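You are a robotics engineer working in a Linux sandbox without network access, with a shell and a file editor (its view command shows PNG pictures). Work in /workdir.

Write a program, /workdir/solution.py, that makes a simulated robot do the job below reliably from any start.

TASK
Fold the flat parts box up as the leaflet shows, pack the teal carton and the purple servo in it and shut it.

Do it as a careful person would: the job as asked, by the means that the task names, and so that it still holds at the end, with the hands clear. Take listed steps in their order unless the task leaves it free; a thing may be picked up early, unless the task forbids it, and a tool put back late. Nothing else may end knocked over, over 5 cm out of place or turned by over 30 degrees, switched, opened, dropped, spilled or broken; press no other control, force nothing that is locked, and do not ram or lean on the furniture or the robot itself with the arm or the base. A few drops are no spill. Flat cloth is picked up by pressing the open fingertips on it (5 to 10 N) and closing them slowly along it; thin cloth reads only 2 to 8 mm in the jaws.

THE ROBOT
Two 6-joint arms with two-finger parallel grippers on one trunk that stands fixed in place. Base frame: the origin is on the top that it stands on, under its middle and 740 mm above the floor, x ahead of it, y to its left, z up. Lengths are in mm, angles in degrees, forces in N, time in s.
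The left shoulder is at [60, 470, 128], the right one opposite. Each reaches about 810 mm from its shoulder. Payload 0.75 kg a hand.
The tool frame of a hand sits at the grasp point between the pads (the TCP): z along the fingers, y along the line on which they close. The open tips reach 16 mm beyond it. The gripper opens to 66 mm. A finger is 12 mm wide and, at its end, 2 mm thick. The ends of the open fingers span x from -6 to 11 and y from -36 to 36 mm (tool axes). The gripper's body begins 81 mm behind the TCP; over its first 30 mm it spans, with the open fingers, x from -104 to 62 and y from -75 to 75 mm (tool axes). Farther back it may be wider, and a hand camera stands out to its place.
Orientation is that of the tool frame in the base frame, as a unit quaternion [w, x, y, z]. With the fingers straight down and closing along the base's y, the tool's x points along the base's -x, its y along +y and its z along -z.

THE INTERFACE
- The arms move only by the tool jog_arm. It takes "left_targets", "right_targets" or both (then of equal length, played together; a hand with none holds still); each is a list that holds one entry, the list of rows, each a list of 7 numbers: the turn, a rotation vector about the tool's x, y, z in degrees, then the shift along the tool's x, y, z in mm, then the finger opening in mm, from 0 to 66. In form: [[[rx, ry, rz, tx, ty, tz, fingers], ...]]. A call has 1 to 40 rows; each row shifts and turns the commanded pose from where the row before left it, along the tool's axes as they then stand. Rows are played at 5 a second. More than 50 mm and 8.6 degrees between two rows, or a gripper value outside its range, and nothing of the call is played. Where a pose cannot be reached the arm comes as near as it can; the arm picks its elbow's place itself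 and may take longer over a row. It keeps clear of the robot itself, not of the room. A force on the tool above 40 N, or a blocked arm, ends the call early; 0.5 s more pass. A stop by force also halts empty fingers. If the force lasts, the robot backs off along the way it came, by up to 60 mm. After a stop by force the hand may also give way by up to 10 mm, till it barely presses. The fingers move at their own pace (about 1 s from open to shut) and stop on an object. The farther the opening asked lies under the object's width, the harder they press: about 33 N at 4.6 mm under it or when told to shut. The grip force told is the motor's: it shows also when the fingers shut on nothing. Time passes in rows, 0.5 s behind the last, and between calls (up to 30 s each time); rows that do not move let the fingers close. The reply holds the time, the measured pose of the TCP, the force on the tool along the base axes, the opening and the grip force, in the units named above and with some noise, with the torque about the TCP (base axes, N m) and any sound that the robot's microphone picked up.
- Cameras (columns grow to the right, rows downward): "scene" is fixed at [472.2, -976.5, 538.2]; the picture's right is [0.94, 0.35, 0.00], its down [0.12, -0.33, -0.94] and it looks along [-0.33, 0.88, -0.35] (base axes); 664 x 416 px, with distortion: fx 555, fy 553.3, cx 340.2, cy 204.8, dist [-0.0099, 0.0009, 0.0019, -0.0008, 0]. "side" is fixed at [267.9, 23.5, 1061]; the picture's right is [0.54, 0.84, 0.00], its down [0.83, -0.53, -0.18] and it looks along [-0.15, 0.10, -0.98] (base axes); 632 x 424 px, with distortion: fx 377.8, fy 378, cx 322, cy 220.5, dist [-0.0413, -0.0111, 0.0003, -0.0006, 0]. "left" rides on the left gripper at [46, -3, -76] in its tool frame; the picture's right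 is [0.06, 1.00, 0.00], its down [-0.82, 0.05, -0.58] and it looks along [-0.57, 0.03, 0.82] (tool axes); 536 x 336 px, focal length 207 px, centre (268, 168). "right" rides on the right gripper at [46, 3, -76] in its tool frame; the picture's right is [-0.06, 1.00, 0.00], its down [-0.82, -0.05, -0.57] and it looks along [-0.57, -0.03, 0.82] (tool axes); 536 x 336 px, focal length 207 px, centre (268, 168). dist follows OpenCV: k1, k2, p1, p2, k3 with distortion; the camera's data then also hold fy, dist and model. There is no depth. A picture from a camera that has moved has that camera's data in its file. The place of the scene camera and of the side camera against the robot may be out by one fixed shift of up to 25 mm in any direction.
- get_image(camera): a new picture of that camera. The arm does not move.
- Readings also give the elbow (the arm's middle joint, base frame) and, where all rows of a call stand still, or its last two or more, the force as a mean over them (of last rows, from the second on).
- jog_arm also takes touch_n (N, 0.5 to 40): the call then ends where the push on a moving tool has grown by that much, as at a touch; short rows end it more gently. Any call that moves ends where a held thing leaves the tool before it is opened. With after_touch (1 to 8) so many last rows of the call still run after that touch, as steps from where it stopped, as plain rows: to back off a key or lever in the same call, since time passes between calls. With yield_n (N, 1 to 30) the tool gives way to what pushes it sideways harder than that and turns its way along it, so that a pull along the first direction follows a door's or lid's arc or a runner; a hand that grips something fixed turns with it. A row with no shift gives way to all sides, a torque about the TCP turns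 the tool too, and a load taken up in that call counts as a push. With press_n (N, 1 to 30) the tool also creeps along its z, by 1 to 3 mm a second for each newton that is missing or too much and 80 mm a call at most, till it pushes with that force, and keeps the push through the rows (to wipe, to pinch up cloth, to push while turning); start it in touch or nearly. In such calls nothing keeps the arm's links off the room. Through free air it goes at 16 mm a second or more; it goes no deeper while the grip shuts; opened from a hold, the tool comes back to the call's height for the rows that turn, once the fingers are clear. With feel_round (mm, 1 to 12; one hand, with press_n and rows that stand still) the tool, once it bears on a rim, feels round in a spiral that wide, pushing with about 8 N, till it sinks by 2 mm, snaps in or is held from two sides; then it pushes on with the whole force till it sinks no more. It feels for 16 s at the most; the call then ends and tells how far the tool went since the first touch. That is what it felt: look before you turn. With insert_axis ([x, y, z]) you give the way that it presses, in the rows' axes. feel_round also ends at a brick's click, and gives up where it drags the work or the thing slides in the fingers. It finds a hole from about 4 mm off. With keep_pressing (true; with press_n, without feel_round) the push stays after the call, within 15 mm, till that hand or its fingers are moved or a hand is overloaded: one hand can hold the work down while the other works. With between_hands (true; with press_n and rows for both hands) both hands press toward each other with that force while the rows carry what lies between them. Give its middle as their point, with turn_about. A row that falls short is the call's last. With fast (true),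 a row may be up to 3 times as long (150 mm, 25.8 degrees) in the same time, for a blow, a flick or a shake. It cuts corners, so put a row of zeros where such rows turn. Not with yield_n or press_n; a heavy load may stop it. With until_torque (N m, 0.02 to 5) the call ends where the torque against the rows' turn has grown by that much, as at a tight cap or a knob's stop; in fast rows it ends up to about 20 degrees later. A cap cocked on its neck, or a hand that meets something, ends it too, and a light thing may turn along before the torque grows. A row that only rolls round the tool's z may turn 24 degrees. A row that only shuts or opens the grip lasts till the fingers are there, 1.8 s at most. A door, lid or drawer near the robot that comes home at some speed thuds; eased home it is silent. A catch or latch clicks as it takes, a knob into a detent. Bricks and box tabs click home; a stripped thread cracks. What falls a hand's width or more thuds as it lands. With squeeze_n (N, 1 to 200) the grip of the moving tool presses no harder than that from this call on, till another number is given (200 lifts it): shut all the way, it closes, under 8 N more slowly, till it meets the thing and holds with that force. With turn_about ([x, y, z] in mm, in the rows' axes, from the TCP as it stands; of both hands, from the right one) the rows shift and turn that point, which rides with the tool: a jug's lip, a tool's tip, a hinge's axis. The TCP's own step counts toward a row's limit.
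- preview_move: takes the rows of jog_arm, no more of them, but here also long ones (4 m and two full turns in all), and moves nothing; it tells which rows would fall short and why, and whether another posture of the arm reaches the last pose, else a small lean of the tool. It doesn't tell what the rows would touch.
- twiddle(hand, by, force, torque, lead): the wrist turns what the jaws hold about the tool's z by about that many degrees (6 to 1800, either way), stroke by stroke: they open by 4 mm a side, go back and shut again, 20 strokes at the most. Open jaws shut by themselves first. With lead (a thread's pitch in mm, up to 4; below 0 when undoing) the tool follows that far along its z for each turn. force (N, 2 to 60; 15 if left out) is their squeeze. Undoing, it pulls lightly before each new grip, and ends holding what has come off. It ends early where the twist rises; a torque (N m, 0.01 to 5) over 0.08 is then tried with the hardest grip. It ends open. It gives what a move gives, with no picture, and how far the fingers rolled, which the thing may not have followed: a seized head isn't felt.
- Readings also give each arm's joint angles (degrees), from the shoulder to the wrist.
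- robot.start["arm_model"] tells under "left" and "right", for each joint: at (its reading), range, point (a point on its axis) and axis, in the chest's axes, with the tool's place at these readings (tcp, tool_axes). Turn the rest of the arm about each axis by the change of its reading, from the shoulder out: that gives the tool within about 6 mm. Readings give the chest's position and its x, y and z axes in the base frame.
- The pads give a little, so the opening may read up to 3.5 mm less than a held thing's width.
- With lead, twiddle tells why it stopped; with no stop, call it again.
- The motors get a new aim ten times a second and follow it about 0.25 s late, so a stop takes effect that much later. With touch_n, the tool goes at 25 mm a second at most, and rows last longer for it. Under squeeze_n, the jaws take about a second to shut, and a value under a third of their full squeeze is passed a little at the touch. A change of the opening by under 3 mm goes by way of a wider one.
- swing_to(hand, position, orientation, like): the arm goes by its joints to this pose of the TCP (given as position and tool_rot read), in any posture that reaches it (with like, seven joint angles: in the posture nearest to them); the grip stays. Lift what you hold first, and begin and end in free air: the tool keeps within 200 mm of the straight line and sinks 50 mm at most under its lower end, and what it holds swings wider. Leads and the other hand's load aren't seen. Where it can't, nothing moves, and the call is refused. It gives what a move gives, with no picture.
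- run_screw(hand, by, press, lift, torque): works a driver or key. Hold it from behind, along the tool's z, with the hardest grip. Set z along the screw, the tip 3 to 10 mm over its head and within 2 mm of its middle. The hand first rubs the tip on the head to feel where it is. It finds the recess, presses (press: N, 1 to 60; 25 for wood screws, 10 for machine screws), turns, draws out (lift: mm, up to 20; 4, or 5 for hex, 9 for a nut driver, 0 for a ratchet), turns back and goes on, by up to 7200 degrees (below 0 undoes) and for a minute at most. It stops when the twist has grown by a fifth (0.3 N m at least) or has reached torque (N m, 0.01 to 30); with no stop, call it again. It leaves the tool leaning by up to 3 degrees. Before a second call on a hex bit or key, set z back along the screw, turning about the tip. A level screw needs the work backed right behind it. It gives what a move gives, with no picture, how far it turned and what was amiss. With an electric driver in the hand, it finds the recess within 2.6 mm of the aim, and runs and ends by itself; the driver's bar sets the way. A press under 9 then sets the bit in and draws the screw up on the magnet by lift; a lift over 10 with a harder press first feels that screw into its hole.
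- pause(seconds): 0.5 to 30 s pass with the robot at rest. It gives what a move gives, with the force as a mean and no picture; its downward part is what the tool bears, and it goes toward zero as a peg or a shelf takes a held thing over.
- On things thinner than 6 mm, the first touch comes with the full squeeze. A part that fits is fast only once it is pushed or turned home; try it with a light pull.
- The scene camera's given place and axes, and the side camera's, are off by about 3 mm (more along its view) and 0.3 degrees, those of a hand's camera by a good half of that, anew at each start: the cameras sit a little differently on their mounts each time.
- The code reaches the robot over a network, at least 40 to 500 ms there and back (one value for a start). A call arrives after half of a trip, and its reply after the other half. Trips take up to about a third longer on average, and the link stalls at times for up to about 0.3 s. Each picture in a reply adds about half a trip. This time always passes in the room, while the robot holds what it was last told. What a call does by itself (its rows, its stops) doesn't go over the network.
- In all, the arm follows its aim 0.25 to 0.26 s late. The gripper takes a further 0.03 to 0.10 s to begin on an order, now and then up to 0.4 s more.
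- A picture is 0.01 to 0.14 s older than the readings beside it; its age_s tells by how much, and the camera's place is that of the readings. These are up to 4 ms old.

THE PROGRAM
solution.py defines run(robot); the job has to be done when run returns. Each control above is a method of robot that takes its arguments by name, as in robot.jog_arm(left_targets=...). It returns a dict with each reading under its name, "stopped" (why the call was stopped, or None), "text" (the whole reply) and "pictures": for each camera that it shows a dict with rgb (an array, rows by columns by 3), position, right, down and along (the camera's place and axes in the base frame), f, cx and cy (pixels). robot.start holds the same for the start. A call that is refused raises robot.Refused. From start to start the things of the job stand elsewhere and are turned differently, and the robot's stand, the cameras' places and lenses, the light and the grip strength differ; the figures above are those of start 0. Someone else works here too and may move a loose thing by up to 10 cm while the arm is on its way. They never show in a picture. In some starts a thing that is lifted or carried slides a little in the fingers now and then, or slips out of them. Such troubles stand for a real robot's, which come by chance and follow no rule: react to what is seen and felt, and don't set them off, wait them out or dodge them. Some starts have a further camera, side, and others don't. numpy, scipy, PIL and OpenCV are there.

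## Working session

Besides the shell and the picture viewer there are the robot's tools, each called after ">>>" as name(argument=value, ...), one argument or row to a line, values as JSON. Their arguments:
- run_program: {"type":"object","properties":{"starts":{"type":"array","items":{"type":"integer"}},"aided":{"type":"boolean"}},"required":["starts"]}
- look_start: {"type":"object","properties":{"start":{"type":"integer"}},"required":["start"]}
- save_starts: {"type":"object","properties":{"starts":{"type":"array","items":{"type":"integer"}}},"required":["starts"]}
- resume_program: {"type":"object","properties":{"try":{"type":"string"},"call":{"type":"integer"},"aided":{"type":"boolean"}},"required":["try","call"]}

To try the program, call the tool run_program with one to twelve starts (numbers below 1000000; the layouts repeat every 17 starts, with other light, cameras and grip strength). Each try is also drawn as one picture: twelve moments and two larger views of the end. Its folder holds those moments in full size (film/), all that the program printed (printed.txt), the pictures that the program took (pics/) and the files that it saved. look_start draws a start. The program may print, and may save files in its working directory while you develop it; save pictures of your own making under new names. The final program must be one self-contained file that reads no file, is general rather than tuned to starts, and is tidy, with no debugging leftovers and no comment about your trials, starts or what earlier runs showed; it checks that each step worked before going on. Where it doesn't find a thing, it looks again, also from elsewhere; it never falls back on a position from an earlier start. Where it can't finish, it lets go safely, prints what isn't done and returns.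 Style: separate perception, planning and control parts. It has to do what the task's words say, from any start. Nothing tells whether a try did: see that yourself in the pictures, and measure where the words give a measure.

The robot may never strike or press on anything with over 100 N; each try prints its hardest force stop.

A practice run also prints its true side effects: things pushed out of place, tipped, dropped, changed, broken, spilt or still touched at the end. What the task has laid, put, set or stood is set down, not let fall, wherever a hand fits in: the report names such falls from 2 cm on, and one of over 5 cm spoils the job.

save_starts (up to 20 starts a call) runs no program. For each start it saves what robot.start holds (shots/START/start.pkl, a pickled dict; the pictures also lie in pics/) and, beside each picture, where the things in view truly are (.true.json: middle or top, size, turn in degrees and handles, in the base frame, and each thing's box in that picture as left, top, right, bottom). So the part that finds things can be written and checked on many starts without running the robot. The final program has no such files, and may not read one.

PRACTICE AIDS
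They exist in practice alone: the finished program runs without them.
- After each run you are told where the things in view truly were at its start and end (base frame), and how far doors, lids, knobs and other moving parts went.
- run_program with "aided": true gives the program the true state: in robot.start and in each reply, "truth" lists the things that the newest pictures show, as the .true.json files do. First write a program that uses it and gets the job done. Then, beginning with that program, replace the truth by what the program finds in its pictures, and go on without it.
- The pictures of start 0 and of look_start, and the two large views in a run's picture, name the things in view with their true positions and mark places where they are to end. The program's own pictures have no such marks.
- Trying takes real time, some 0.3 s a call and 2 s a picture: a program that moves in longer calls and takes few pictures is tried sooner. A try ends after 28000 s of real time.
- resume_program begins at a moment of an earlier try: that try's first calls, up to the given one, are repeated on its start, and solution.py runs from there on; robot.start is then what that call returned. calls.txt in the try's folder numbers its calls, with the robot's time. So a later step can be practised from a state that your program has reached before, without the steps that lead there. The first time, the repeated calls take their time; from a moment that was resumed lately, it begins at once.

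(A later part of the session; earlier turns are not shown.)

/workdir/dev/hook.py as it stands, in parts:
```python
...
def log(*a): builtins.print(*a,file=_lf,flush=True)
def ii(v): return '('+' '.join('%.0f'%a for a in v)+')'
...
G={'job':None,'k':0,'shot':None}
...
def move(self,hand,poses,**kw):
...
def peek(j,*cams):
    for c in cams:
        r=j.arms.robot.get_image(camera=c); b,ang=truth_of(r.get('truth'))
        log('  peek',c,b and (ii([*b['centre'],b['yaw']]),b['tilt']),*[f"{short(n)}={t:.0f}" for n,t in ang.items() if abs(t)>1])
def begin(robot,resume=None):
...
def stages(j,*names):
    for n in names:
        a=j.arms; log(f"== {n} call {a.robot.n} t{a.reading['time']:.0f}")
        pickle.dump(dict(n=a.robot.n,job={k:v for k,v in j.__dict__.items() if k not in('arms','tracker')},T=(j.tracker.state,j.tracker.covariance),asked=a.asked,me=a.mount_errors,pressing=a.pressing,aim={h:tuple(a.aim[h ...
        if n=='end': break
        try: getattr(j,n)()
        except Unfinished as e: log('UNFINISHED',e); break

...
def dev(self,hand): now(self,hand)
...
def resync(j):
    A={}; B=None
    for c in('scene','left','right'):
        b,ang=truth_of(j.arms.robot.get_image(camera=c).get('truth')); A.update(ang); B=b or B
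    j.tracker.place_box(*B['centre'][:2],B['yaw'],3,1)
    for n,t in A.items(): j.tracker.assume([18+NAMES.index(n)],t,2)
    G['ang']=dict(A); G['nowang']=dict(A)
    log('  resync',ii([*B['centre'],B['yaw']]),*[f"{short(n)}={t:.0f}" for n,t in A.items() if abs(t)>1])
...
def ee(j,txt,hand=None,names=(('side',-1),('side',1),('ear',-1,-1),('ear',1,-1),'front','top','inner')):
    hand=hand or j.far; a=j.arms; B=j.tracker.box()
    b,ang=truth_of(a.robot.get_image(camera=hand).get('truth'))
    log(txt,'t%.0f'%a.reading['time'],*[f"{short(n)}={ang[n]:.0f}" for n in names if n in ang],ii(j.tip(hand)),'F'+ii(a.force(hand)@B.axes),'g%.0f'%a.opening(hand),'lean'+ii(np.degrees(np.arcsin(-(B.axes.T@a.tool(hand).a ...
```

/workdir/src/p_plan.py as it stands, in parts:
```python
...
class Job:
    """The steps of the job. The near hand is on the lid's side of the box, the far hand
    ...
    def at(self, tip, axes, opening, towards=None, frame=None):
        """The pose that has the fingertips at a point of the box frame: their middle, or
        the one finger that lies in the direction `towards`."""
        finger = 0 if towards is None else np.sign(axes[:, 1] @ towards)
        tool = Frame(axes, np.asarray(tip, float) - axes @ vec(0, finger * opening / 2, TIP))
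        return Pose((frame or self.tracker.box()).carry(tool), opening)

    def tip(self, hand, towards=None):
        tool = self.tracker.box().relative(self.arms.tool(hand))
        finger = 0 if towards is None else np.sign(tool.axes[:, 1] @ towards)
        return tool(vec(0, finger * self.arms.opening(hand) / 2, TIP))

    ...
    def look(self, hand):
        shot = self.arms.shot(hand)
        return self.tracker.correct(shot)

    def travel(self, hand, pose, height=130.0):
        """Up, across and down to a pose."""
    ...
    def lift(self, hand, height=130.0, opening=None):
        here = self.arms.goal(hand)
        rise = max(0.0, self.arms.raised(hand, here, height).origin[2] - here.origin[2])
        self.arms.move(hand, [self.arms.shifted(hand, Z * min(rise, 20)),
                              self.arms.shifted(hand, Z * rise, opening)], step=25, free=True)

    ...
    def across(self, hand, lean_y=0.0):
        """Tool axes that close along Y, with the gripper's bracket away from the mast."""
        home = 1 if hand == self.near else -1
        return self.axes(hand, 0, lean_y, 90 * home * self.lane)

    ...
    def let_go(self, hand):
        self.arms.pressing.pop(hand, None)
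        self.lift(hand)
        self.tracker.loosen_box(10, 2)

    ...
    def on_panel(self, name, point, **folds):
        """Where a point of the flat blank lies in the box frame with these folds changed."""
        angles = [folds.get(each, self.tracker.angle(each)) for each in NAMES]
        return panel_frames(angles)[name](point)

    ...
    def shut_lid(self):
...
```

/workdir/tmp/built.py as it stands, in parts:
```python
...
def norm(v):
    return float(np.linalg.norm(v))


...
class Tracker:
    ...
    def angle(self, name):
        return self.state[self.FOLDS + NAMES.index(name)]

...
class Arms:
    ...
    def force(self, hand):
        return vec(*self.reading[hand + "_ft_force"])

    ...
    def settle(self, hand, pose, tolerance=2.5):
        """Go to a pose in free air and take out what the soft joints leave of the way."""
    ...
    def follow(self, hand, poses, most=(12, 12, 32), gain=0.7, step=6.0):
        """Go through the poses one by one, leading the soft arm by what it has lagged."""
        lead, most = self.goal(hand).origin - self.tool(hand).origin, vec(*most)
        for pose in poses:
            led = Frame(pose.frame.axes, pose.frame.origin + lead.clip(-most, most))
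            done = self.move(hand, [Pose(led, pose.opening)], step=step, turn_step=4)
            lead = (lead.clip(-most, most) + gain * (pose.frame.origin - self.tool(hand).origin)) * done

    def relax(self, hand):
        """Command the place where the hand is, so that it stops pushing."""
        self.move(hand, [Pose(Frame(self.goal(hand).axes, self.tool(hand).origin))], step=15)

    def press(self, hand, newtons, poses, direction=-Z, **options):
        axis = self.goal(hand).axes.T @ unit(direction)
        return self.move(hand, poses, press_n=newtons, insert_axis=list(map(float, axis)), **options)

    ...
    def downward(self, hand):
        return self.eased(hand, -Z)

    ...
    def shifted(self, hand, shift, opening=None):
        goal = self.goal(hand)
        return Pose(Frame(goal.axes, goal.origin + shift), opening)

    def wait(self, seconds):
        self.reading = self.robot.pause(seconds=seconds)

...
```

```bash
cd /workdir; sed -n 420,700p src/p_plan.py
```

```text
        self.hold(self.near, 0, 50, self.across(self.near), opening=40)

    def fold_sides(self):
        self.hold_front()
        for s in (-1, 1):
            self.fold_side(s)

    def fold_back_ears(self):
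        self.drag(self.far, 160, 175)
        for s in (-1, 1):
            self.fold_ear(s, 1, 76, 152)

    def fold_front_ears(self):
        self.park(self.near)
        self.let_go(self.far)
        self.travel(self.far, self.view(self.far, 0, -150, 110, lean_y=-14)())
        self.hold_back()
        self.drag(self.near, 152, 180)
        outer = int(self.lane)
        self.fold_ear(outer, -1, 76, 158)
        self.drag(self.near, 212, 185)
        self.fold_ear(-outer, -1, 76, 158)
        self.drag(self.near, 165, 185)

    def fold_front(self):
        for _ in range(3):
            if self.raise_front_wall() > 30:
                return
        raise Unfinished("the front wall could not be raised")

    def advance(self):
        self.travel(self.far, self.at((0, -215, 130), self.across(self.far, -20), OPEN))
        self.drag(self.near, 160, 125)
        for s in (-1, 1):
            self.set_side(s)
            self.dev(self.far)

    def seat_tabs(self):
        hand, arms = self.far, self.arms
        axes = self.axes(hand, 0, -8)
        self.travel(hand, self.at((0, -75, 110), axes, OPEN), height=110)
        self.look(hand)
        arms.settle(hand, self.at((0, -75, 70), axes, OPEN))
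        arms.press(hand, 6, [STILL] * 8, arms.downward(hand))
        self.dev(hand)
        arms.press(hand, 14, [STILL] * 8, arms.downward(hand))
        self.dev(hand)
        self.lift(hand, 130)
        self.dev(hand)

    # ---- the lid

    def riding(self, name, tip, axes, opening, folds=(), towards=None):
        """A pose that rides on a panel, given in the flat blank, with these folds changed."""
        angles = [dict(folds).get(each, self.tracker.angle(each)) for each in NAMES]
        return self.at(tip, axes, opening, towards, self.tracker.box().carry(panel_frames(angles)[name]))

    def tip_tray(self):
        """Rock the tray back by its front wall, so that the table creases the back wall."""
        hand, arms = self.near, self.arms
        self.travel(self.far, self.at((self.lane * 60, -400, 200), self.axes(self.far), OPEN))
        self.let_go(hand)

        def grip(z, opening, frame=None):
            return self.at((0, -78, z), self.across(hand), opening, frame=frame)

        self.travel(hand, grip(115, OPEN), height=115)
        self.look(hand)
        arms.settle(hand, grip(80, 36))
        arms.follow(hand, [grip(27, 36)], step=15)
        arms.move(hand, [Pose(None, 0), STILL])
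        self.dev(hand)
        station = Frame(turn((90 - self.lane * 90) * Z), vec(160, self.lane * 25, 0))
        arms.follow(hand, [grip(28, 0, station)] * 2, step=15)
        self.tracker.place_box(*station.origin[:2], 90 - self.lane * 90, 6, 3)
        self.dev(hand)

        def tipped(angle):
            axes = turn(-angle * X)
            return grip(26, 0, station.carry(Frame(axes, WALL_Y * Y - axes @ (WALL_Y * Y))))

        for first in (0, 30, 60):
            arms.move(hand, [tipped(first + a) for a in (8, 16, 24, 30) if first + a < 85], step=20)
            self.dev(hand)
        arms.wait(4)
        arms.move(hand, [tipped(a) for a in range(70, -1, -10)], step=25)
        self.dev(hand)
        arms.move(hand, [Pose(None, 36), STILL])
        self.lift(hand, 150, OPEN)
        self.tracker.loosen_box(8, 3)
        self.tracker.expect("lid", 3, 3)
        self.tracker.doubt("back", -2, 60, 40)
        self.travel(hand, self.at((0, 60, 190), self.across(hand), OPEN))
        self.measure(hand, "back", [])

    def hold_floor(self):
        self.hold(self.far, 0, -8, self.across(self.far, -10), opening=40, newtons=22)

    def raise_back_wall(self):
        """Take the lid by its flap and steer it: the back wall upright, then the lid's crease."""
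        hand, arms = self.near, self.arms
        self.travel(hand, self.at((self.lane * 40, 270, 260), self.across(hand, 15), OPEN), height=260)
        self.hold_floor()
        self.look(hand)

        def grip(y, opening, back, lid):
            slack = max(0.0, 90 - back - lid - 25)
            return self.riding("flap", (self.lane * 40, y, 1.5), self.across(hand, 90 - slack), opening,
                               {"back": back, "lid": lid, "flap": 0})

        now = self.tracker.angle("back"), self.tracker.angle("lid")
        arms.settle(hand, grip(365, OPEN, *now), tolerance=5)
        arms.move(hand, [grip(316, OPEN, *now), Pose(None, 0), STILL], step=15)
        self.dev(hand)
        arms.move(hand, [grip(316, 0, *folds) for folds in ((50, 15), (70, 24), (92, 28))] + [STILL] * 10, step=15)
        self.dev(hand)
        arms.move(hand, [grip(316, 0, *folds) for folds in ((70, 46), (52, 60), (42, 70))] + [STILL] * 10, step=12)
        self.dev(hand)
        arms.move(hand, [grip(316, 0, 45, 50), grip(316, 0, 46, 36), Pose(None, OPEN), STILL, grip(370, OPEN, 46, 36)], step=15)
        self.tracker.expect("back", 45, 3)
        self.tracker.doubt("lid", 0, 60, 35)
        self.measure(hand, "lid", [])
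        self.dev(hand)

    def twist_wing(self, s):
        hand, arms, name = self.near, self.arms, ("wing", s)

        def grip(y, opening, angle=0.0, lag=0.0):
            axes = turn(-s * lag * Y) @ np.column_stack([-s * X, -s * Z, -Y])
            return self.riding(name, (s * 129, y, 1.5), axes, opening, {name: angle})

        self.travel(hand, grip(335, OPEN), height=280)
        self.look(hand)
        arms.settle(hand, grip(300, 50), tolerance=4)
        arms.follow(hand, [grip(249, 50)], step=15)
        arms.move(hand, [Pose(None, 0), STILL])
        self.dev(hand)
        for angles in (range(15, 61, 15), range(75, 121, 15), (135, 150)):
            arms.move(hand, [grip(249, 0, a, a / 7) for a in angles], step=12)
            self.dev(hand)
        arms.wait(8)
        arms.move(hand, [grip(249, 0, a, 0) for a in (135, 120, 105, 92)] + [Pose(None, 26), STILL, grip(330, 26, 92)], step=15)
        self.tracker.doubt(name, 0, 110, 85)
        arms.move(hand, [grip(345, OPEN, 92)])
        self.measure(hand, name, [])
        self.dev(hand)

    def fold_wings(self):
        for s in (-1, 1):
            self.twist_wing(s)

    def straddle(self, name, folds, behind, ahead, gap=0.0):
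        """Fingertips on the outer faces on both sides of a crease, this far from it."""
        hinge, angle = PANELS[name].hinge, folds[name]
        rear = vec(0, hinge - behind, -gap)
        front = vec(0, hinge + ahead * cos(angle) + (1.5 + gap) * sin(angle), 1.5 + ahead * sin(angle) - (1.5 + gap) * cos(angle))
        _, along, up = front - rear
        axes = self.across(self.near, 90 + np.degrees(np.arctan2(along, up)))
        return self.riding(PANELS[name].parent, (front + rear) / 2, axes, norm(front - rear), folds)

    def bend_flap(self):
        hand, arms = self.near, self.arms
        back, lid = self.tracker.angle("back"), self.tracker.angle("lid")

        def grip(y, opening, flap=0.0, sink=0.0, slack=0.0):
            folds = {"back": back - sink, "lid": lid - sink, "flap": flap}
            return self.riding("flap", (0, y, 1.5), self.across(hand, 90 - slack), opening, folds)

        slack = max(0.0, 65 - back - lid)
        self.travel(hand, grip(375, OPEN, slack=slack), height=250)
        self.look(hand)
        back, lid = self.tracker.angle("back"), self.tracker.angle("lid")
        arms.settle(hand, grip(355, OPEN, slack=slack), tolerance=5)
        arms.move(hand, [grip(314, OPEN, slack=slack), Pose(None, 0), STILL], step=15)
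        self.dev(hand)
        sink = (back + lid - 30) / 2
        arms.move(hand, [grip(314, 0, a, sink * a / 110) for a in range(20, 111, 15)] + [STILL] * 15, step=12)
        self.dev(hand)
        arms.move(hand, [grip(314, 0, a, sink * (a - 55) / 55) for a in (95, 80, 65, 55)]
                  + [Pose(None, 40), STILL, grip(365, 40, 55)], step=15)
        self.tracker.doubt("flap", 0, 110, 58)
        for name in ("back", "lid"):
            self.tracker.expect(name, self.tracker.angle(name) - 3, 4)
        self.travel(hand, self.at((0, 230, 240), self.across(hand, 10), OPEN), height=240)
        self.measure(hand, "flap", [])
        self.dev(hand)

    def pinch_flap(self):
        hand, arms = self.near, self.arms
        back, lid, flap = (self.tracker.angle(name) for name in ("back", "lid", "flap"))
        upright = {"back": 21, "lid": 82}

        def behind_apex(share, gap, up=0.0):
            folds = {"back": back + share * (40 - back), "lid": lid + share * (62 - lid)}
            apex = self.on_panel("lid", (0, FLAP_Y - 4 - 8 * share, 0), **folds)
            axes = self.across(hand, 25 + 20 * share)
            return self.at(apex + (0, gap, up - 8 * (1 - share)), axes, OPEN, Y)

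        self.travel(hand, behind_apex(0, 30, 60), height=230)
        self.look(hand)
        back, lid = self.tracker.angle("back"), self.tracker.angle("lid")
        arms.settle(hand, behind_apex(0, 14), tolerance=4)
        arms.follow(hand, [behind_apex(share, 0) for share in (0.15, 0.55, 1)], step=15)
        self.dev(hand)
        for a in (flap, 75, 90, 105, 122, 140):
            arms.follow(hand, [self.straddle("flap", {**upright, "flap": a}, np.interp(a, (50, 90), (15, 27)), np.interp(a, (60, 90), (34, 30)))],
                        most=(8, 8, 14))
            self.dev(hand)
        arms.move(hand, [self.straddle("flap", {**upright, "flap": 168}, 29, 30)._replace(opening=0)])
        self.dev(hand)
        arms.wait(8)
        self.dev(hand)
        away = self.riding("lid", (0, FLAP_Y + 25, 18), self.across(hand, 100), OPEN, upright)
        arms.move(hand, [self.straddle("flap", {**upright, "flap": a}, 24, 30, 3) for a in (140, 115)]
                  + [Pose(None, OPEN), STILL, away], step=10)
        self.travel(hand, self.at((0, 200, 260), self.across(hand, 10), OPEN), height=260)
        self.tracker.expect("back", 14, 5)
        self.tracker.expect("lid", 40, 5)
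        self.tracker.doubt("flap", 0, 120, 98)
        self.measure(hand, "flap", [])
        self.dev(hand)

    def push_back_wall(self):
        """Reach in from beside the lid and push the back wall up against the sides."""
        hand, arms, s = self.near, self.arms, -self.lane

        def finger(x, y, z, opening=0):
            return self.at((s * x, y, z), self.axes(hand, s * 45), opening)

        def behind(angle):
            return finger(76, WALL_Y + 48 * cos(angle) + 7 * sin(angle), max(3.0, 48 * sin(angle) - 7 * cos(angle) - 9))

        self.travel(hand, finger(125, 150, 90, OPEN), height=250)
        self.look(hand)
        arms.settle(hand, finger(104, 150, 9))
        arms.follow(hand, [finger(76, 150, 4), finger(76, 134, 4)])
        self.dev(hand)
        arms.follow(hand, [behind(a) for a in (30, 50, 70)])
        self.dev(hand)
        arms.follow(hand, [behind(a) for a in (85, 94)])
        self.dev(hand)
        arms.wait(20)
        arms.move(hand, [behind(70), behind(45), finger(112, 125, 25), finger(125, 130, 90, OPEN)], step=12)
        self.tracker.expect("back", 44, 5)
        self.tracker.expect("lid", 36, 5)
        self.look(hand)
        self.dev(hand)
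        self.lift(hand, 250)

    def shut_lid(self):
        hand, arms = self.near, self.arms
        self.let_go(self.far)
        def stop(y, z, opening=0):
            return self.at((0, y, z), self.across(self.far, -35), opening)

        self.travel(self.far, stop(-120, 100, OPEN))
        self.look(self.far)
        arms.settle(self.far, stop(-115, 75))
        arms.follow(self.far, [stop(-104, 45), stop(-86, 42)])

        def at_hinge(back, gap=0.0, up=0.0):
            return self.at(self.on_panel("back", (0, LID_Y - 5, -2), back=back) + (0, gap, up), self.across(hand, 52), 0)

        back = self.tracker.angle("back")
        self.travel(hand, at_hinge(back, 60, 150)._replace(opening=OPEN), height=250)
        self.look(hand)
        back = self.tracker.angle("back")
        arms.move(hand, [at_hinge(back, 30, 60), at_hinge(back, 14, 4)], step=15)
        self.dev(hand)
        arms.follow(hand, [at_hinge(back + 5), at_hinge(70), at_hinge(93)])
        self.dev(hand)
        for lid, ahead in ((46, 30), (58, 45), (68, 48), (76, 48), (84, 48), (96, 48)):
            arms.follow(hand, [self.straddle("lid", {"back": 93, "lid": lid}, 10, ahead)])
            self.dev(hand)
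        arms.wait(3)
        arms.move(hand, [Pose(None, OPEN), arms.shifted(hand, self.tracker.box().axes @ vec(0, 6, 40))], step=8)
        self.dev(hand)
        self.lift(hand, 200)
        self.dev(hand)
```

```bash
cd /workdir; cat src/c_tracker.py; cat dev/hook.py; cat dev/L; cat dev/ov.py
```

```text
# ======================================================================================
# Perception
# ======================================================================================


CORNER = (8.0, 33.5)  # tool x and y of the fingertip corner that the hand camera sees


class Shot:
    """One picture of a hand camera, with the readings that belong to it."""

    def __init__(self, hand, picture, reading, mount_errors):
        self.hand = hand
        self.rgb = np.ascontiguousarray(picture["rgb"])
        self.focal, self.centre = picture["f"], vec(picture["cx"], picture["cy"])
        self.tool = tool_frame(reading, hand)
        axes = np.column_stack([picture[key] for key in ("right", "down", "along")])
        self.mount = self.tool.relative(Frame(axes, vec(*picture["position"])))
        error = self.mount_error(reading[hand + "_gripper_width"])
        if error is not None:
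            mount_errors.append(error)
        if mount_errors:
            self.mount = Frame(self.mount.axes, self.mount.origin + np.median(mount_errors, 0))
        logs = np.log(self.rgb.astype(np.float32) + 8)
        self.free = self.clear_of_fingers(reading[hand + "_gripper_width"])
        red, blue = self.rgb[..., 0].astype(float), self.rgb[..., 2]
        dark = (red < 75) & (red < 1.5 * blue + 10)
        robot = cv2.dilate(cv2.morphologyEx(dark.astype(np.uint8), cv2.MORPH_OPEN,
                                            np.ones((7, 7))), np.ones((3, 3)))
        warm = (red > 1.15 * blue + 5) & self.free
        # Channels: brightness, greyness, usable, card-coloured.
        self.layers = np.dstack([logs[..., 1], logs[..., 2] - logs[..., 1],
                                 self.free & (robot == 0), warm]).astype(np.float32)

    def project(self, points):
        """Pixels of points given in the camera's frame."""
        return points[..., :2] / np.maximum(points[..., 2:], 1.0) * self.focal + self.centre

    def mount_error(self, opening):
        """How far the camera sits from its given place, told by the open fingers' corners."""
        if opening < OPEN - 1.5:
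            return None
        rows, sums = [], []
        for side in (-1, 1):
            corner = vec(CORNER[0], side * CORNER[1], TIP)
            left, top = np.rint(self.project(self.mount.inside(corner))).astype(int) - 18
            patch = cv2.resize(self.rgb[top:top + 36, left:left + 36, 0], None, fx=4, fy=4)
            finger, ground = np.percentile(patch, [10, 70])
            if np.percentile(patch[:12], 5) < 0.75 * ground or ground < 2 * finger:
                return None
            down, across = np.nonzero(patch < (finger + ground) / 2)
            apex = np.argmin(down + 0.7 * side * across)
            pixel = vec(left + (across[apex] + 0.5) / 4, top + (down[apex] + 0.5) / 4)
            ray = self.mount.axes @ unit([*((pixel - self.centre) / self.focal), 1])
            rows.append(np.eye(3) - np.outer(ray, ray))
            sums.append(rows[-1] @ (corner - self.mount.origin))
        error = np.linalg.lstsq(np.vstack(rows), np.concatenate(sums), rcond=None)[0]
        fits = norm(np.vstack(rows) @ error - np.concatenate(sums)) < 1.0
        return error if fits and norm(error) < 9 else None

    def clear_of_fingers(self, opening):
        mask = np.ones(self.rgb.shape[:2], np.uint8)
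        outline = [(8, -1, 17), (8, 5, 17), (17, 32, -35), (17, 150, -35), (-20, 150, -68),
                   (-20, -1, -68), (-8, -1, 17)]
        for side in (-1, 1):
            corners = np.array(outline, float) + [0, opening / 2, 0]
            pixels = self.project(self.mount.inside(corners * [1, side, 1]))
            cv2.fillPoly(mask, [np.rint(pixels).astype(np.int32)], 0)
        return mask > 0

    def sample(self, image, pixels):
        grid = np.clip(pixels - 0.5, -99, 999).astype(np.float32).reshape(len(pixels), -1, 2)
        values = cv2.remap(image, grid, None, cv2.INTER_LINEAR)
        return values.reshape(pixels.shape[:-1] + image.shape[2:])


Match = namedtuple("Match", "pieces pixels normals scale offsets strength usable")


class Tracker:
    """Kalman filter over the box's pose, its fold angles and each hand's pose error.

    It is corrected by matching the model's creases and cut edges to a picture.
    """

    BOX = np.arange(6)  # x, y, z, pitch, roll, yaw
    ERROR = {"left": np.arange(6, 12), "right": np.arange(12, 18)}
    FOLDS = 18

    def __init__(self):
        self.state = np.zeros(self.FOLDS + len(NAMES))
        spread = [0.05] * 6 + [6, 6, 6, 2.5, 2.5, 3] * 2 + [0.05] * len(NAMES)
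        self.covariance = np.diag(np.square(spread))
        self.votes, self.margins = {}, {}
        self.random = np.random.default_rng(0)

    # ---- what is believed

    def box(self, state=None):
        x, y, z, pitch, roll, yaw = (self.state if state is None else state)[self.BOX]
        return Frame(turn(yaw * Z) @ turn([pitch, roll, 0]), vec(x, y, z))

    def angle(self, name):
        return self.state[self.FOLDS + NAMES.index(name)]

    def panel(self, name):
        """The frame that maps flat-blank coordinates of a panel into the box frame."""
        return panel_frames(self.state[self.FOLDS:])[name]

    def true_tool(self, hand, read, state=None):
        error = (self.state if state is None else state)[self.ERROR[hand]]
        return Frame(turn(error[3:]) @ read.axes, read.origin + error[:3])

    def read_tool(self, hand, true):
        error = self.state[self.ERROR[hand]]
        return Frame(turn(error[3:]).T @ true.axes, true.origin - error[:3])

    def camera(self, shot, state=None):
        return self.true_tool(shot.hand, shot.tool, state).carry(shot.mount)

    # ---- what the robot's own actions change

    def assume(self, index, value, spread):
        self.state[index] = value
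        self.covariance[index, :] = self.covariance[:, index] = 0
        self.covariance[index, index] = np.square(spread)

    def folds_of(self, name):
        """The state's entries for a fold; the two creases of the wall's top go together."""
        return [self.FOLDS + NAMES.index(each) for each in (("top", "inner") if name == "top" else [name])]

    def expect(self, name, angle, spread):
        self.assume(self.folds_of(name), angle, spread)
        self.votes.pop(name, None)

    def doubt(self, name, low, high, likely):
        """A fold has been worked on: its angle is open until the pictures agree on one."""
        angles = np.arange(low, high + 0.1, 1.5)
        self.expect(name, likely, 0.05)
        self.votes[name] = (angles, -np.abs(angles - likely) / 60)

    def place_box(self, x, y, yaw, spread, yaw_spread):
        self.assume([0, 1, 5], (x, y, yaw), (spread, spread, yaw_spread))

    def loosen(self, index, spread):
        self.covariance[index, index] += np.square(spread)

    def loosen_box(self, spread, yaw_spread):
        self.loosen([0, 1, 5], (spread, spread, yaw_spread))

    def loosen_hand(self, hand, shift, turned):
        """A hand's error wanders about zero as the hand moves."""
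        index, usual = self.ERROR[hand], np.repeat([7.0, 2.8], 3)
        change = np.repeat([2 + 0.008 * shift + 0.02 * turned, 0.5 + 0.012 * turned], 3)
        kept = np.sqrt(1 - np.minimum(change / usual, 0.9) ** 2)
        self.state[index] *= kept
        self.covariance[index, :] *= kept[:, None]
        self.covariance[:, index] *= kept
        self.loosen(index, usual * np.sqrt(1 - kept ** 2))

    # ---- matching

    def lines(self, shot, state, pieces):
        """The chosen edge pieces in the box frame, and the camera there."""
        frames = panel_frames(state[self.FOLDS:])
        camera = self.box(state).relative(self.camera(shot, state))
        panel = EDGES.panel[pieces]
        axes = np.array([frame.axes for frame in frames.values()])[panel]
        origins = np.array([frame.origin for frame in frames.values()])[panel]
        middle, span, outward = (np.einsum("nij,nj->ni", axes, column[pieces])
                                 for column in EDGES[:3])
        middle += origins
        sight, face = camera.origin - middle, axes[:, :, 2]
        on_face = EDGES.crease[pieces] | ((sight * outward).sum(1) < 0)
        middle += face * (np.sign((sight * face).sum(1)) * on_face * BOARD / 2)[:, None]
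        return middle, span, outward, camera, frames

    def match(self, shot, state, pieces, reach):
        """How much the picture looks like each piece, at offsets across it (in pixels)."""
        middle, span, outward, camera, frames = self.lines(shot, state, pieces)
        pixels = shot.project(camera.inside(middle))
        along = shot.project(camera.inside(middle + span / 2)) - shot.project(
            camera.inside(middle - span / 2))
        length = np.linalg.norm(along, axis=1)
        normals = along[:, ::-1] * [1, -1] / (length[:, None] + 1e-9)
        gain = ((shot.project(camera.inside(middle + outward)) - pixels) * normals).sum(1)
        normals *= np.where(gain < 0, -1, 1)[:, None]
        depth = camera.inside(middle)[:, 2]
        size = vec(*shot.rgb.shape[1::-1])
        keep = (depth > 30) & (length > 2) & (np.abs(pixels - size / 2) < size / 2 + reach).all(1)
        keep[keep] = ~hidden_by_panels(middle[keep], camera.origin, frames)
        if not keep.any():
            return None
        pieces, pixels, normals, along = pieces[keep], pixels[keep], normals[keep], along[keep]
        scale = shot.focal / depth[keep]

        offsets = np.arange(-reach - 7, reach + 7.1, 0.5)
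        taps = np.linspace(-0.45, 0.45, 7)
        values = shot.sample(shot.layers, pixels[:, None, None]
                             + normals[:, None, None] * offsets[:, None, None]
                             + along[:, None, None] * taps[:, None])
        usable = minimum_filter1d(values[..., 2].min(2), 11, axis=1) > 0.5
        light, grey, _, warm = np.moveaxis(values.mean(2), -1, 0)

        def derivative(profile, width, order):
            centred = profile - profile.mean(1, keepdims=True)
            return gaussian_filter1d(centred, 2 * width, 1, order, truncate=5) * (2 * width) ** order

        thin, wide = derivative(light, 1.1, 2), derivative(light, 2.2, 2)
        step = np.abs(derivative(light, 1.2, 1))
        close = (scale > 1.2)[:, None]
        groove = np.where(close, wide, derivative(light, 1.4, 2)) - 0.35 * step
        lying = ((middle[keep, 2] < 5) & (np.abs(outward[keep, 2]) < 0.2))[:, None]
        folded = (np.abs(state[self.FOLDS + EDGES.panel[pieces]]) > 20)[:, None]
        crease = np.where(folded, np.maximum(groove / 0.025, step / 0.05), groove / 0.012)
        flat_cut = np.maximum(-derivative(grey, 1.2, 1) / 0.015, (thin - 0.35 * step) / 0.04)
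        raised_cut = np.maximum(np.where(close, wide, thin) / 0.06, step / 0.09)
        strength = np.where(EDGES.crease[pieces, None], crease,
                            np.where(lying, flat_cut, raised_cut))
        on_card = np.maximum(np.roll(warm, 8, 1), np.roll(warm, -8, 1)) > 0.5
        strength = np.tanh(strength).clip(0) * on_card * usable
        return Match(pieces, pixels, normals, scale, offsets, strength, usable)

    def jacobian(self, shot, state, found, index):
        def across(trial):
            middle, _, _, camera, _ = self.lines(shot, trial, found.pieces)
            return (shot.project(camera.inside(middle)) * found.normals).sum(1)

        here, steps = across(state), np.eye(len(state))[index] * 0.01
        return np.column_stack([(across(state + step) - here) / 0.01 for step in steps]).clip(-40, 40)

    def search_pose(self, shot, state, pieces):
        """Cross-entropy search over the box's and the hand's pose, coarse to fine."""
        index = np.r_[self.BOX, self.ERROR[shot.hand]]
        prior = self.covariance[np.ix_(index, index)]
        information = np.linalg.inv(prior)
        state = state.copy()
        for reach, share in ((32, 1.5), (20, 0.4), (10, 0.08), (5, 0.01)):
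            found = self.match(shot, state, pieces, reach)
            if found is None:
                break
            jacobian = self.jacobian(shot, state, found, index)
            expected = np.median(np.sqrt(((jacobian @ prior) * jacobian).sum(1) * share))
            mean, spread = np.zeros(len(index)), prior * share
            rows = np.arange(len(jacobian))
            evidence = found.strength - 0.15 * found.usable
            for k in range(7):
                width = max(0.5, min(expected / 3, reach / 7) * 0.75 ** k)
                smooth = gaussian_filter1d(evidence, 2 * width, 1) * np.sqrt(width + 0.5)
                trials = mean + self.random.standard_normal((1200, len(index))) @ np.linalg.cholesky(spread).T
                trials[0] = mean
                columns = np.rint((trials @ jacobian.T - found.offsets[0]) * 2).astype(int)
                away = trials + (state - self.state)[index]
                scores = smooth[rows, columns.clip(0, len(found.offsets) - 1)].sum(1)
                scores -= 0.25 * ((away @ information) * away).sum(1)
                best = trials[np.argsort(-scores)[:60]]
                mean, spread = best.mean(0), np.cov(best.T) * 1.3 + prior * 1e-5
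            state[index] += mean
        return state

    @staticmethod
    def peaks(found, slack=0.0):
        """For each piece: the offset and strength of its best match nearby, and if it shows."""
        tolerance = (1.0 + 1.2 * found.scale + slack)[:, None]
        weighted = found.strength * np.exp(-0.5 * (found.offsets / tolerance) ** 2)
        columns = weighted.argmax(1)
        return found.offsets[columns], weighted.max(1), found.usable[:, len(found.offsets) // 2]

    def evidence(self, shot, state, pieces, known=None):
        """Points for the pieces that show and against those that should. Pieces that fall
        on a line which the `known` ones already explain count for nothing."""
        found = self.match(shot, state, pieces, 4)
        if found is None:
            return 0.0, 0
        _, strength, shows = self.peaks(found)
        if known is not None:
            gap = found.pixels[:, None] - known.pixels
            shows = shows & ~((np.abs((gap * known.normals).sum(2)) < 2 + known.scale)
                              & (np.linalg.norm(gap, axis=2) < 9 * known.scale)
                              & (np.abs(found.normals @ known.normals.T) > 0.95)).any(1)
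        return float((strength - 0.42)[shows].sum()), int(shows.sum())

    def pieces_of(self, names):
        """Which pieces move when these panels turn."""
        moving = np.zeros(len(EDGES.panel), bool)
        for name in names:
            members = family(name)
            moving |= np.isin(EDGES.panel, members) & ~(EDGES.crease & (EDGES.panel == members[0]))
        return moving

    def fold_evidence(self, shot, name, angles):
        """How well a panel's edges match the picture at each of these fold angles."""
        open_children = [other for other in self.votes if NAMES.index(other) in family(name)[1:]]
        pieces = np.flatnonzero(self.pieces_of([name]) & ~self.pieces_of(open_children))
        known = self.match(shot, self.state, np.flatnonzero(~self.pieces_of(self.votes)), 4)
        trial, scores = self.state.copy(), []
        for angle in angles:
            trial[self.folds_of(name)] = angle
            scores.append(self.evidence(shot, trial, pieces, known)[0])
        return np.array(scores)

    def vote(self, shot):
        """Add a picture's say on the doubted folds, and close those that it makes clear."""
        for name in [name for name in NAMES if name in self.votes]:
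            angles, votes = self.votes[name]
            votes += self.fold_evidence(shot, name, angles)
            best = angles[np.argmax(gaussian_filter1d(votes, 1.0))]
            self.state[self.folds_of(name)] = best
            rival = votes[np.abs(angles - best) > 10].max(initial=0.0)
            self.margins[name] = votes.max() - max(rival, 0.0)
            if self.margins[name] > 4:
                self.expect(name, best, 2)

    def refine(self, shot, state, pieces):
        """Iterated Kalman correction from the pieces that match; the filter stays as it is."""
        covariance = self.covariance
        index = np.r_[self.BOX, self.ERROR[shot.hand], self.FOLDS + 1:len(state)]
        for slack in (1.0, 0.0):
            found = self.match(shot, state, pieces, 6)
            if found is None:
                break
            offsets, strength, _ = self.peaks(found, slack)
            good = strength > 0.35
            if good.sum() < 6:
                break
            jacobian = np.zeros((good.sum(), len(state)))
            jacobian[:, index] = self.jacobian(shot, state, found, index)[good]
            noise = np.diag(((0.8 + 1.2 * found.scale[good]) / strength[good]) ** 2)
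            cross = self.covariance @ jacobian.T
            gain = np.linalg.solve(jacobian @ cross + noise, cross.T).T
            state = self.state + gain @ (offsets[good] + jacobian @ (state - self.state))
            covariance = self.covariance - gain @ cross.T
        return state, (covariance + covariance.T) / 2

    def fit(self, shot):
        """The best explanation of a picture: its score, pieces in view, state and covariance."""
        pieces = np.flatnonzero(~self.pieces_of(self.votes))
        state, covariance = self.refine(shot, self.search_pose(shot, self.state, pieces), pieces)
        return (*self.evidence(shot, state, pieces), state, covariance)

    def correct(self, shot):
        """Take in a picture; tells whether the box was recognised in it."""
        best, before = None, self.covariance.copy()
        for spread in (1.0, 6.0, 18.0):
            self.loosen_box(spread, spread / 5)
            result = self.fit(shot)
            best = result if best is None or result[0] > best[0] + 2 else best
            if best[0] > 0.25 * best[1] and best[1] >= 20:
                break
        score, count, state, covariance = best
        self.quality, self.covariance = (score, count), before
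        if count < 15 or score < 0.12 * count:
            return False
        self.state, self.covariance = state, covariance
        self.vote(shot)
        return True
exec(open('/workdir/dev/lib.py').read())
import builtins,copy
_lf=open('log.txt','a')
def log(*a): builtins.print(*a,file=_lf,flush=True)
def ii(v): return '('+' '.join('%.0f'%a for a in v)+')'
class Counter:
    def __init__(s,r,n=0): s.r=r; s.n=n; s.last=None; s.Refused=r.Refused; s.start=r.start
    def __getattr__(s,k):
        f=getattr(s.r,k)
        def g(**kw):
            s.n+=1; s.last=f(**kw)
            if s.last.get('stopped'): log(f'   !{s.n}',s.last['stopped'][:60])
            for l in s.last['text'].split('\n'):
                if any(w in l.lower() for w in('sound','click','heard','thud')): log('   SOUND',l[:100],[k for k in s.last if not k.startswith(('left','right','chest'))])
            return s.last
        return g
G={'job':None,'k':0,'shot':None}
_move=Arms.move
def move(self,hand,poses,**kw):
    ok=_move(self,hand,poses,**kw); r=self.reading; j=G['job']
    fr=sys._getframe(1)
    while fr.f_code.co_name in("press","follow"): fr=fr.f_back
    who=fr.f_code.co_name+str(fr.f_lineno)
    extra=[l[:110] for l in r['text'].split('\n') if not l.startswith(('time','left_','right_','chest','left joints','right joints','stopped in','stops so far'))]
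    quiet=G.get('quiet') or fr.f_code.co_name in('travel','settle','lift','hold')+G.get('mute',())
    if not quiet or not ok or extra:
        B=j.tracker.box(); lag=(tool_frame(r,hand).origin-self.aim[hand].origin)@B.axes
        log(f"#{self.robot.n} {who} {'N' if hand==j.near else 'F'} {ii(j.tip(hand))} lag{ii(lag)} F{ii(self.force(hand)@B.axes)} g{self.opening(hand):.0f}", '' if ok else 'q'+ii(np.array(r[hand+'_joint angles'])[[0,1,3,4,5,6]]),(r['stopped'] or '')[:70],*extra)
    if not ok:
        G['fails']=G.get('fails',0)+1
        if G['fails']>G.get('maxfails',1): raise Unfinished('dev: too many failed moves')
    return ok
Arms.move=move
_shot=Arms.shot
def shot(self,hand):
    s=_shot(self,hand); G['k']+=1; r=self.robot.last; s.truth=r.get('truth'); s.k=G['k']
    pickle.dump(dict(cam=hand,pic=r['pictures'][hand],truth=s.truth,r={k:v for k,v in self.reading.items() if k not in('pictures','text')},prior=(self.tracker.state.copy(),self.tracker.covariance.copy()),votes=copy.deepcopy(self.tracker.votes),me=list(self.mount_errors[hand])),open(f"shot{G['k']:03d}.pkl",'wb'))
    return s
Arms.shot=shot
_correct=Tracker.correct
def correct(self,s,*a,**k):
    opened=list(self.votes); ok=_correct(self,s,*a,**k); b,ang=truth_of(s.truth); st=self.state
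    cv2.imwrite(f"ov{s.k:03d}.jpg",overlay(self,s))
    old=G.setdefault('ang',{}); txt=[]
    for n in NAMES[1:]:
        e=self.angle(n); t=ang.get(n)
        if t is None:
            if abs(e-old.get(n,0))>2.5: txt.append(f"{short(n)}~{e:.0f}"); old[n]=e
        elif abs(t-old.get(n,0))>2.5 or abs(t-e)>4 or n in opened:
            txt.append(f"{short(n)}={t:.0f}/{e:.0f}"+(f"[{self.margins.get(n,0):.0f}]" if n in opened else '')); old[n]=t
        if t is not None:
            G.setdefault('true',{})[n]=t
            if G.get('cheat') and n not in self.votes and abs(t-e)>6: self.assume([18+NAMES.index(n)],t,2)
    if not(G.get('quiet') and ok and not txt): log(f"  L{s.k}{s.hand[0]} {'' if ok else 'LOST'} {self.quality[0]:.0f}/{self.quality[1]} {ii(st[[0,1,5]])}",('T'+ii([*b['centre'][:2],b['yaw']])+(f" tilt{b['tilt']}" if b['tilt'] else '')) if b else '',*txt)
    return ok
Tracker.correct=correct
def peek(j,*cams):
    for c in cams:
        r=j.arms.robot.get_image(camera=c); b,ang=truth_of(r.get('truth'))
        log('  peek',c,b and (ii([*b['centre'],b['yaw']]),b['tilt']),*[f"{short(n)}={t:.0f}" for n,t in ang.items() if abs(t)>1])
def begin(robot,resume=None):
    if resume:
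        d=pickle.load(open(glob.glob('/workdir/runs/'+resume[0]+'*')[0]+f'/state_{resume[1]}.pkl','rb'))
        c=Counter(robot,d['n']); r=c.pause(seconds=.5); j=Job(c,r); j.__dict__.update(d['job'])
        j.tracker.state,j.tracker.covariance=d['T']; j.arms.asked=d['asked']; j.arms.mount_errors=d['me']; j.arms.pressing=d.get('pressing',{j.far:25})
        for h in HANDS: j.arms.aim[h]=Frame(*d['aim'][h])
    else:
        c=Counter(robot); j=Job(c,robot.start)
    G['job']=j; return j
def from_truth(j):
    b,_=truth_of(j.arms.robot.start['truth']); j.tracker.place_box(*b['centre'][:2],b['yaw'],4,2)
    j.lane=np.sign(b['centre'][1]); j.near,j.far=HANDS if j.lane>0 else HANDS[::-1]
    g=j.arms.goal(j.far); j.arms.move(j.far,[Pose(Frame(g.axes,vec(220,-j.lane*260,220)))],free=True)
def stages(j,*names):
    for n in names:
        a=j.arms; log(f"== {n} call {a.robot.n} t{a.reading['time']:.0f}")
        pickle.dump(dict(n=a.robot.n,job={k:v for k,v in j.__dict__.items() if k not in('arms','tracker')},T=(j.tracker.state,j.tracker.covariance),asked=a.asked,me=a.mount_errors,pressing=a.pressing,aim={h:tuple(a.aim[h]) for h in HANDS}),open(f'state_{n}.pkl','wb'))
        if n=='end': break
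        try: getattr(j,n)()
        except Unfinished as e: log('UNFINISHED',e); break

_measure=Job.measure
def measure(self,hand,name,*a,**k):
    e=_measure(self,hand,name,*a,**k); t=G.get('true',{}).get(name)
    if G.get('cheat') and t is not None and abs(t-e)>6:
        log('  CHEAT',short(name),round(e),t); self.tracker.expect(name,t,2); e=t
    return e
Job.measure=measure

def true_angle(j,name,cam='scene'):
    r=j.arms.robot.get_image(camera=cam); return truth_of(r.get('truth'))[1].get(name)

def dev(self,hand): now(self,hand)
Job.dev=dev

_pick=Job.pick_up_edge
def pick(self,*a,**k):
    r=_pick(self,*a,**k); log(f'  picked {r:.0f}'); return r
Job.pick_up_edge=pick

def resync(j):
    A={}; B=None
    for c in('scene','left','right'):
        b,ang=truth_of(j.arms.robot.get_image(camera=c).get('truth')); A.update(ang); B=b or B
    j.tracker.place_box(*B['centre'][:2],B['yaw'],3,1)
    for n,t in A.items(): j.tracker.assume([18+NAMES.index(n)],t,2)
    G['ang']=dict(A); G['nowang']=dict(A)
    log('  resync',ii([*B['centre'],B['yaw']]),*[f"{short(n)}={t:.0f}" for n,t in A.items() if abs(t)>1])
def now(j,cam='scene'):
    b,ang=truth_of(j.arms.robot.get_image(camera=cam).get('truth')); old=G.setdefault('nowang',{})
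    log('  now',b and 'T'+ii([*b['centre'],b['yaw'],b['tilt']]),*[f"{short(n)}={t:.0f}" for n,t in ang.items() if abs(t-old.get(n,0))>1.5]); old.update(ang)
    return b,ang
def reaim(j):
    for h in HANDS: j.arms.aim[h]=tool_frame(j.arms.reading,h)
def ee(j,txt,hand=None,names=(('side',-1),('side',1),('ear',-1,-1),('ear',1,-1),'front','top','inner')):
    hand=hand or j.far; a=j.arms; B=j.tracker.box()
    b,ang=truth_of(a.robot.get_image(camera=hand).get('truth'))
    log(txt,'t%.0f'%a.reading['time'],*[f"{short(n)}={ang[n]:.0f}" for n in names if n in ang],ii(j.tip(hand)),'F'+ii(a.force(hand)@B.axes),'g%.0f'%a.opening(hand),'lean'+ii(np.degrees(np.arcsin(-(B.axes.T@a.tool(hand).axes[:,2])[:2]))),b and 'T'+ii([*b['centre'],b['yaw'],b['tilt']]))
#!/bin/bash
n=$(ls -d /workdir/runs/* | tail -1 | sed 's/.*runs\///; s/_.*//')
for r in /workdir/runs/${1:-$n}_*; do echo $r; sed 's/  */ /g; s/\[ /[/g' $r/log.txt | cut -c1-${W:-230}; tail -1 $r/calls.txt; done
import sys,glob,cv2,numpy as np
run=sorted(glob.glob('/workdir/runs/%s*'%sys.argv[1]))[-1]; cols=int(sys.argv[3]) if len(sys.argv)>3 else 3; W=int(sys.argv[4]) if len(sys.argv)>4 else 520
ims=[]
for k in sys.argv[2].split(','):
    f=f'{run}/ov{int(k):03d}.jpg' if k.isdigit() else sorted(glob.glob(f'{run}/film/*'))[int(k[1:])] if k[0]=='f' else sorted(glob.glob(f'{run}/pics/*{"scene" if k[0]=="s" else "side"}.png'))[int(k[1:])]
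    a=cv2.resize(cv2.imread(f),(W,int(W*.627)),interpolation=cv2.INTER_AREA); cv2.putText(a,k,(5,20),0,.6,(0,255,255),2); ims.append(a)
while len(ims)%cols: ims.append(ims[0]*0)
cv2.imwrite('/workdir/tmp/m.png',np.vstack([np.hstack(ims[i:i+cols]) for i in range(0,len(ims),cols)]))
```

```bash
cd /workdir; ls runs | tail -5; W=190 dev/L 056 | tail -70; ls start0/pics tmp | head -80
```

```text
052_start12
053_start12
054_start12
055_start12
056_start12
/workdir/runs/056_start12
 resync (159 -34 1 -176) inner=99 front=90 top=80 s-=89 s+=90 e-+=84 e++=88 back=23 w+=88 lid=27 w-=86
== bend_flap call 347 t600
 L1r 72/146 (158 -32 -176) T(159 -34 -176) e--=90/89 e+-~88
> t610 back=26 lid=25 flap=15 w+=88 (1 245 158) F(-3 -2 4) g2 lean(-1 24) T(159 -34 1 -176 0)
> t617 back=1 lid=32 flap=107 w-=86 w+=88 (-3 257 105) F(-1 6 2) g2 lean(0 -50) T(159 -34 2 -177 0)
 L2r 48/125 (158 -33 -177) T(159 -34 -177) back=12/16 flap=60/45[5]
> t624 back=12 lid=26 flap=60 w-=86 w+=88 (3 222 237) F(-4 -6 5) g66 lean(-1 10) T(159 -34 1 -177 0)
== pinch_flap call 358 t624
> t634 back=33 lid=70 flap=61 w-=86 w+=88 (1 74 199) F(2 7 -1) g66 lean(-1 44) T(159 -34 1 -177 0)
> t636 back=17 lid=87 flap=61 w-=86 w+=88 (1 83 176) F(0 -0 5) g46 lean(-1 38) T(159 -34 1 -177 0)
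> t638 back=12 lid=91 flap=62 w-=86 w+=88 (0 87 169) F(3 9 11) g44 lean(-0 34) T(159 -34 1 -177 0)
> t640 back=10 lid=92 flap=80 w-=86 w+=88 (-0 89 166) F(8 20 24) g42 lean(1 32) T(159 -34 1 -177 0)
> t642 back=10 lid=92 flap=88 w-=86 w+=88 (-2 92 163) F(8 23 29) g37 lean(1 24) T(159 -34 1 -177 0)
 !374 stopped in row 2 (right hand): the force on the tool passed 
 holds left 22 (-1 7 26)
#376 pinch_flap1307 N (-2 94 163) lag(-0 -0 0) F(-1 1 4) g33 q(67 -11 114 11 61 57) 
> t647 back=10 lid=93 flap=65 w-=86 w+=88 (-2 94 163) F(-1 1 4) g33 lean(1 23) T(159 -34 1 -177 0)
> t649 back=8 lid=94 flap=94 w-=86 w+=87 (-5 98 157) F(3 12 14) g23 lean(1 2) T(159 -34 1 -177 0)
> t651 back=0 lid=99 flap=105 w-=86 w+=87 (-4 104 144) F(1 8 2) g0 lean(0 -12) T(159 -35 2 -177 0)
> t660 back=0 lid=99 flap=104 w-=86 w+=87 (-4 103 145) F(-0 5 2) g0 lean(0 -12) T(159 -35 2 -177 0)
 L4r 33/129 (159 -32 -177) T(159 -35 -177) lid=54/40 flap=61/69[3]
 CHEAT flap 69 61.3
> t666 back=13 lid=54 flap=61 w-=86 w+=87 (4 197 260) F(-3 -7 5) g65 lean(-1 10) T(159 -36 2 -177 0)
== push_back_wall call 387 t666
> t679 back=15 lid=55 flap=61 w-=86 w+=88 (80 144 1) F(4 23 6) g0 lean(45 -0) T(159 -36 1 -177 0)
> t684 back=75 lid=43 flap=58 w-=86 w+=88 (77 96 40) F(7 13 11) g0 lean(45 1) T(166 -30 2 180 0)
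#400 push_back_wall1341 N (68 90 39) lag(0 0 0) F(-0 12 5) g0 q(108 15 120 -49 71 41) right hand out of reach, approached as far as the arm can: row 2 (row 2: the arm would meet the robot's 
> t686 back=83 lid=34 flap=58 w-=86 w+=88 (68 90 39) F(-0 12 5) g0 lean(45 1) T(166 -30 1 180 0)
 L6r 36/134 (161 -31 -177) T(166 -32 180) back=47/45 lid=54/35 flap=55/61
> t711 back=47 lid=54 flap=55 w-=86 w+=88 (123 136 83) F(-1 -2 -7) g66 lean(46 0) T(166 -32 2 180 0)
== shut_lid call 406 t715
 L7l 52/118 (174 -29 -179) T(163 -29 180) flap=55/61
 L8r 20/36 (166 -29 -180) T(163 -29 180) flap=55/60
> t733 back=46 lid=54 flap=55 w-=86 w+=88 (-2 134 43) F(-1 -1 4) g0 lean(0 52) T(163 -29 2 180 0)
> t738 back=74 lid=54 flap=55 w-=86 w+=88 (-1 84 54) F(3 9 1) g0 lean(0 52) T(163 -22 2 180 0)
> t740 back=91 lid=42 flap=58 w-=87 w+=88 (-4 75 59) F(5 25 2) g37 lean(0 51) T(168 -21 11 180 6)
 !423 stopped in row 4 (right hand): the force on the tool passed 
#423 shut_lid1374 N (-7 74 57) lag(0 0 0) F(-2 -0 2) g52 q(62 -4 139 71 22 -3) stopped in row 4 (right hand): the force on the tool passed its limit 
UNFINISHED dev: too many failed moves
 peek scene ('(173 -11 13 179)', 8) front=90 inner=99 top=80 back=90 e++=92 e-+=90 lid=44 s-=89 flap=52 s+=89 w-=87 w+=88
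424 741.9 s get_image
start0/pics:
000_left.json
000_left.png
000_right.json
000_right.png
000_scene.json
000_scene.png
000_side.json
000_side.png

tmp:
T.npy
a.png
b.png
built.py
c.png
comp.py
f25.png
f44.png
fits.pkl
ft0.png
lay.py
lay2.py
m.png
m2.py
rect.py
scene0.png
scene1.png
side0.png
side1.png
tips.py
```

View /workdir/start0/pics/000_side.png

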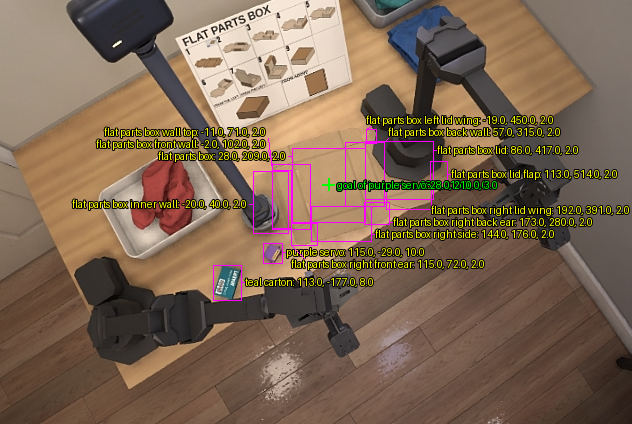

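```bash
cd /workdir; python3 - <<'E'
s=open('src/p_plan.py').read()
i=s.index("    def shut_lid(self):")
s=s[:i]+'''    def lower_lid(self):
        """The far hand stops the tray; the near one rights the back wall and tips the lid."""
        hand, arms = self.near, self.arms
        self.let_go(self.far)
        self.travel(self.far, self.front_finger(-135, 90, OPEN))
        self.look(self.far)
        arms.settle(self.far, self.front_finger(-105, 46))
        arms.follow(self.far, [self.front_finger(-83, 46)])
        self.dev(self.far)

        def at_hinge(back, gap=0.0, up=0.0):
            return self.at(self.on_panel("back", (0, LID_Y - 8, 0), back=back) + (0, gap, up), self.across(hand, 52), 0)

        back = self.tracker.angle("back")
        self.travel(hand, at_hinge(back, 60, 150)._replace(opening=OPEN), height=250)
        self.look(hand)
        back = self.tracker.angle("back")
        arms.move(hand, [at_hinge(back, 30, 60), at_hinge(back, 14, 4)], step=15)
        arms.follow(hand, [at_hinge(back + 5), at_hinge(70)])
        self.dev(hand)
        for back in (80, 86, 90, 94, 98):
            arms.move(hand, [at_hinge(back, 0, -3)], step=4)
            self.dev(hand)
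            if (arms.force(hand) @ self.tracker.box().axes)[1] > 13:
                break
        rear = self.tip(hand, Y)
        for lid, ahead in ((50, 30), (58, 42), (65, 45), (71, 45)):
            front = rear + (0, -ahead * sin(lid), 9 + ahead * cos(lid))
            _, along, up = front - rear
            arms.follow(hand, [self.at(rear, self.across(hand, np.degrees(np.arctan2(up, -along))), norm(front - rear), Y)], most=(6, 6, 8))
            self.dev(hand)

    def front_finger(self, y, z, opening=36):
        return self.at((0, y, z), self.axes(self.far, 0, -55), opening)

    def tuck_flap(self):
        hand, arms = self.far, self.arms
        arms.move(hand, [self.front_finger(-125, 50), self.front_finger(-130, 100, OPEN), STILL], step=10)
        self.dev(hand)
        self.look(hand)
        _, y, z = self.on_panel("flap", (0, FLAP_Y + 30, 0))
        log('flap at', ii((y, z)))
        arms.settle(hand, self.front_finger(y - 12, z + 6))
        for point in ((y + 4, z - 2), (-72, max(z - 4, 86)), (-63, 86), (-64, 74), (-67, 66)):
            arms.follow(hand, [self.front_finger(*point)], step=4)
            self.dev(hand)
        arms.relax(hand)
        arms.move(hand, [self.front_finger(-100, 80), self.front_finger(-100, 125)], step=8)
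        self.dev(hand)

    def press_lid(self):
        hand, arms = self.far, self.arms
        axes = self.axes(hand, 0, -25)
        arms.settle(hand, self.at((0, -58, 125), axes, 36))
        for z in (90, 78, 68, 61):
            arms.follow(hand, [self.at((0, -58, z), axes, 36)], step=5)
            self.dev(hand)
        arms.press(hand, 8, [STILL] * 10, arms.downward(hand))
        self.dev(hand)
        arms.wait(5)
        self.lift(hand, 130)
        self.dev(hand)
        arms.move(self.near, [arms.shifted(self.near, self.tracker.box().axes @ vec(0, 25, 30))], step=5)
        self.dev(self.near)
        self.lift(self.near, 160)
        arms.wait(5)
        self.dev(self.near)
'''
open('src/p_plan.py','w').write(s)
E
cat > solution.py <<'E'
exec(open('/workdir/dev/hook.py').read())
def run(robot):
    G['cheat']=1; G['maxfails']=2; G['quiet']=1
    j=begin(robot,('056_start12','shut_lid')); resync(j); a=j.arms; F=j.far; N=j.near
    Job.dev=lambda s,h:ee(s,'>',h,('back','lid','flap',('wing',-1),('wing',1)))
    stages(j,'lower_lid','tuck_flap','press_lid','end'); peek(j,'scene')
E
```

```text
(no output)
```

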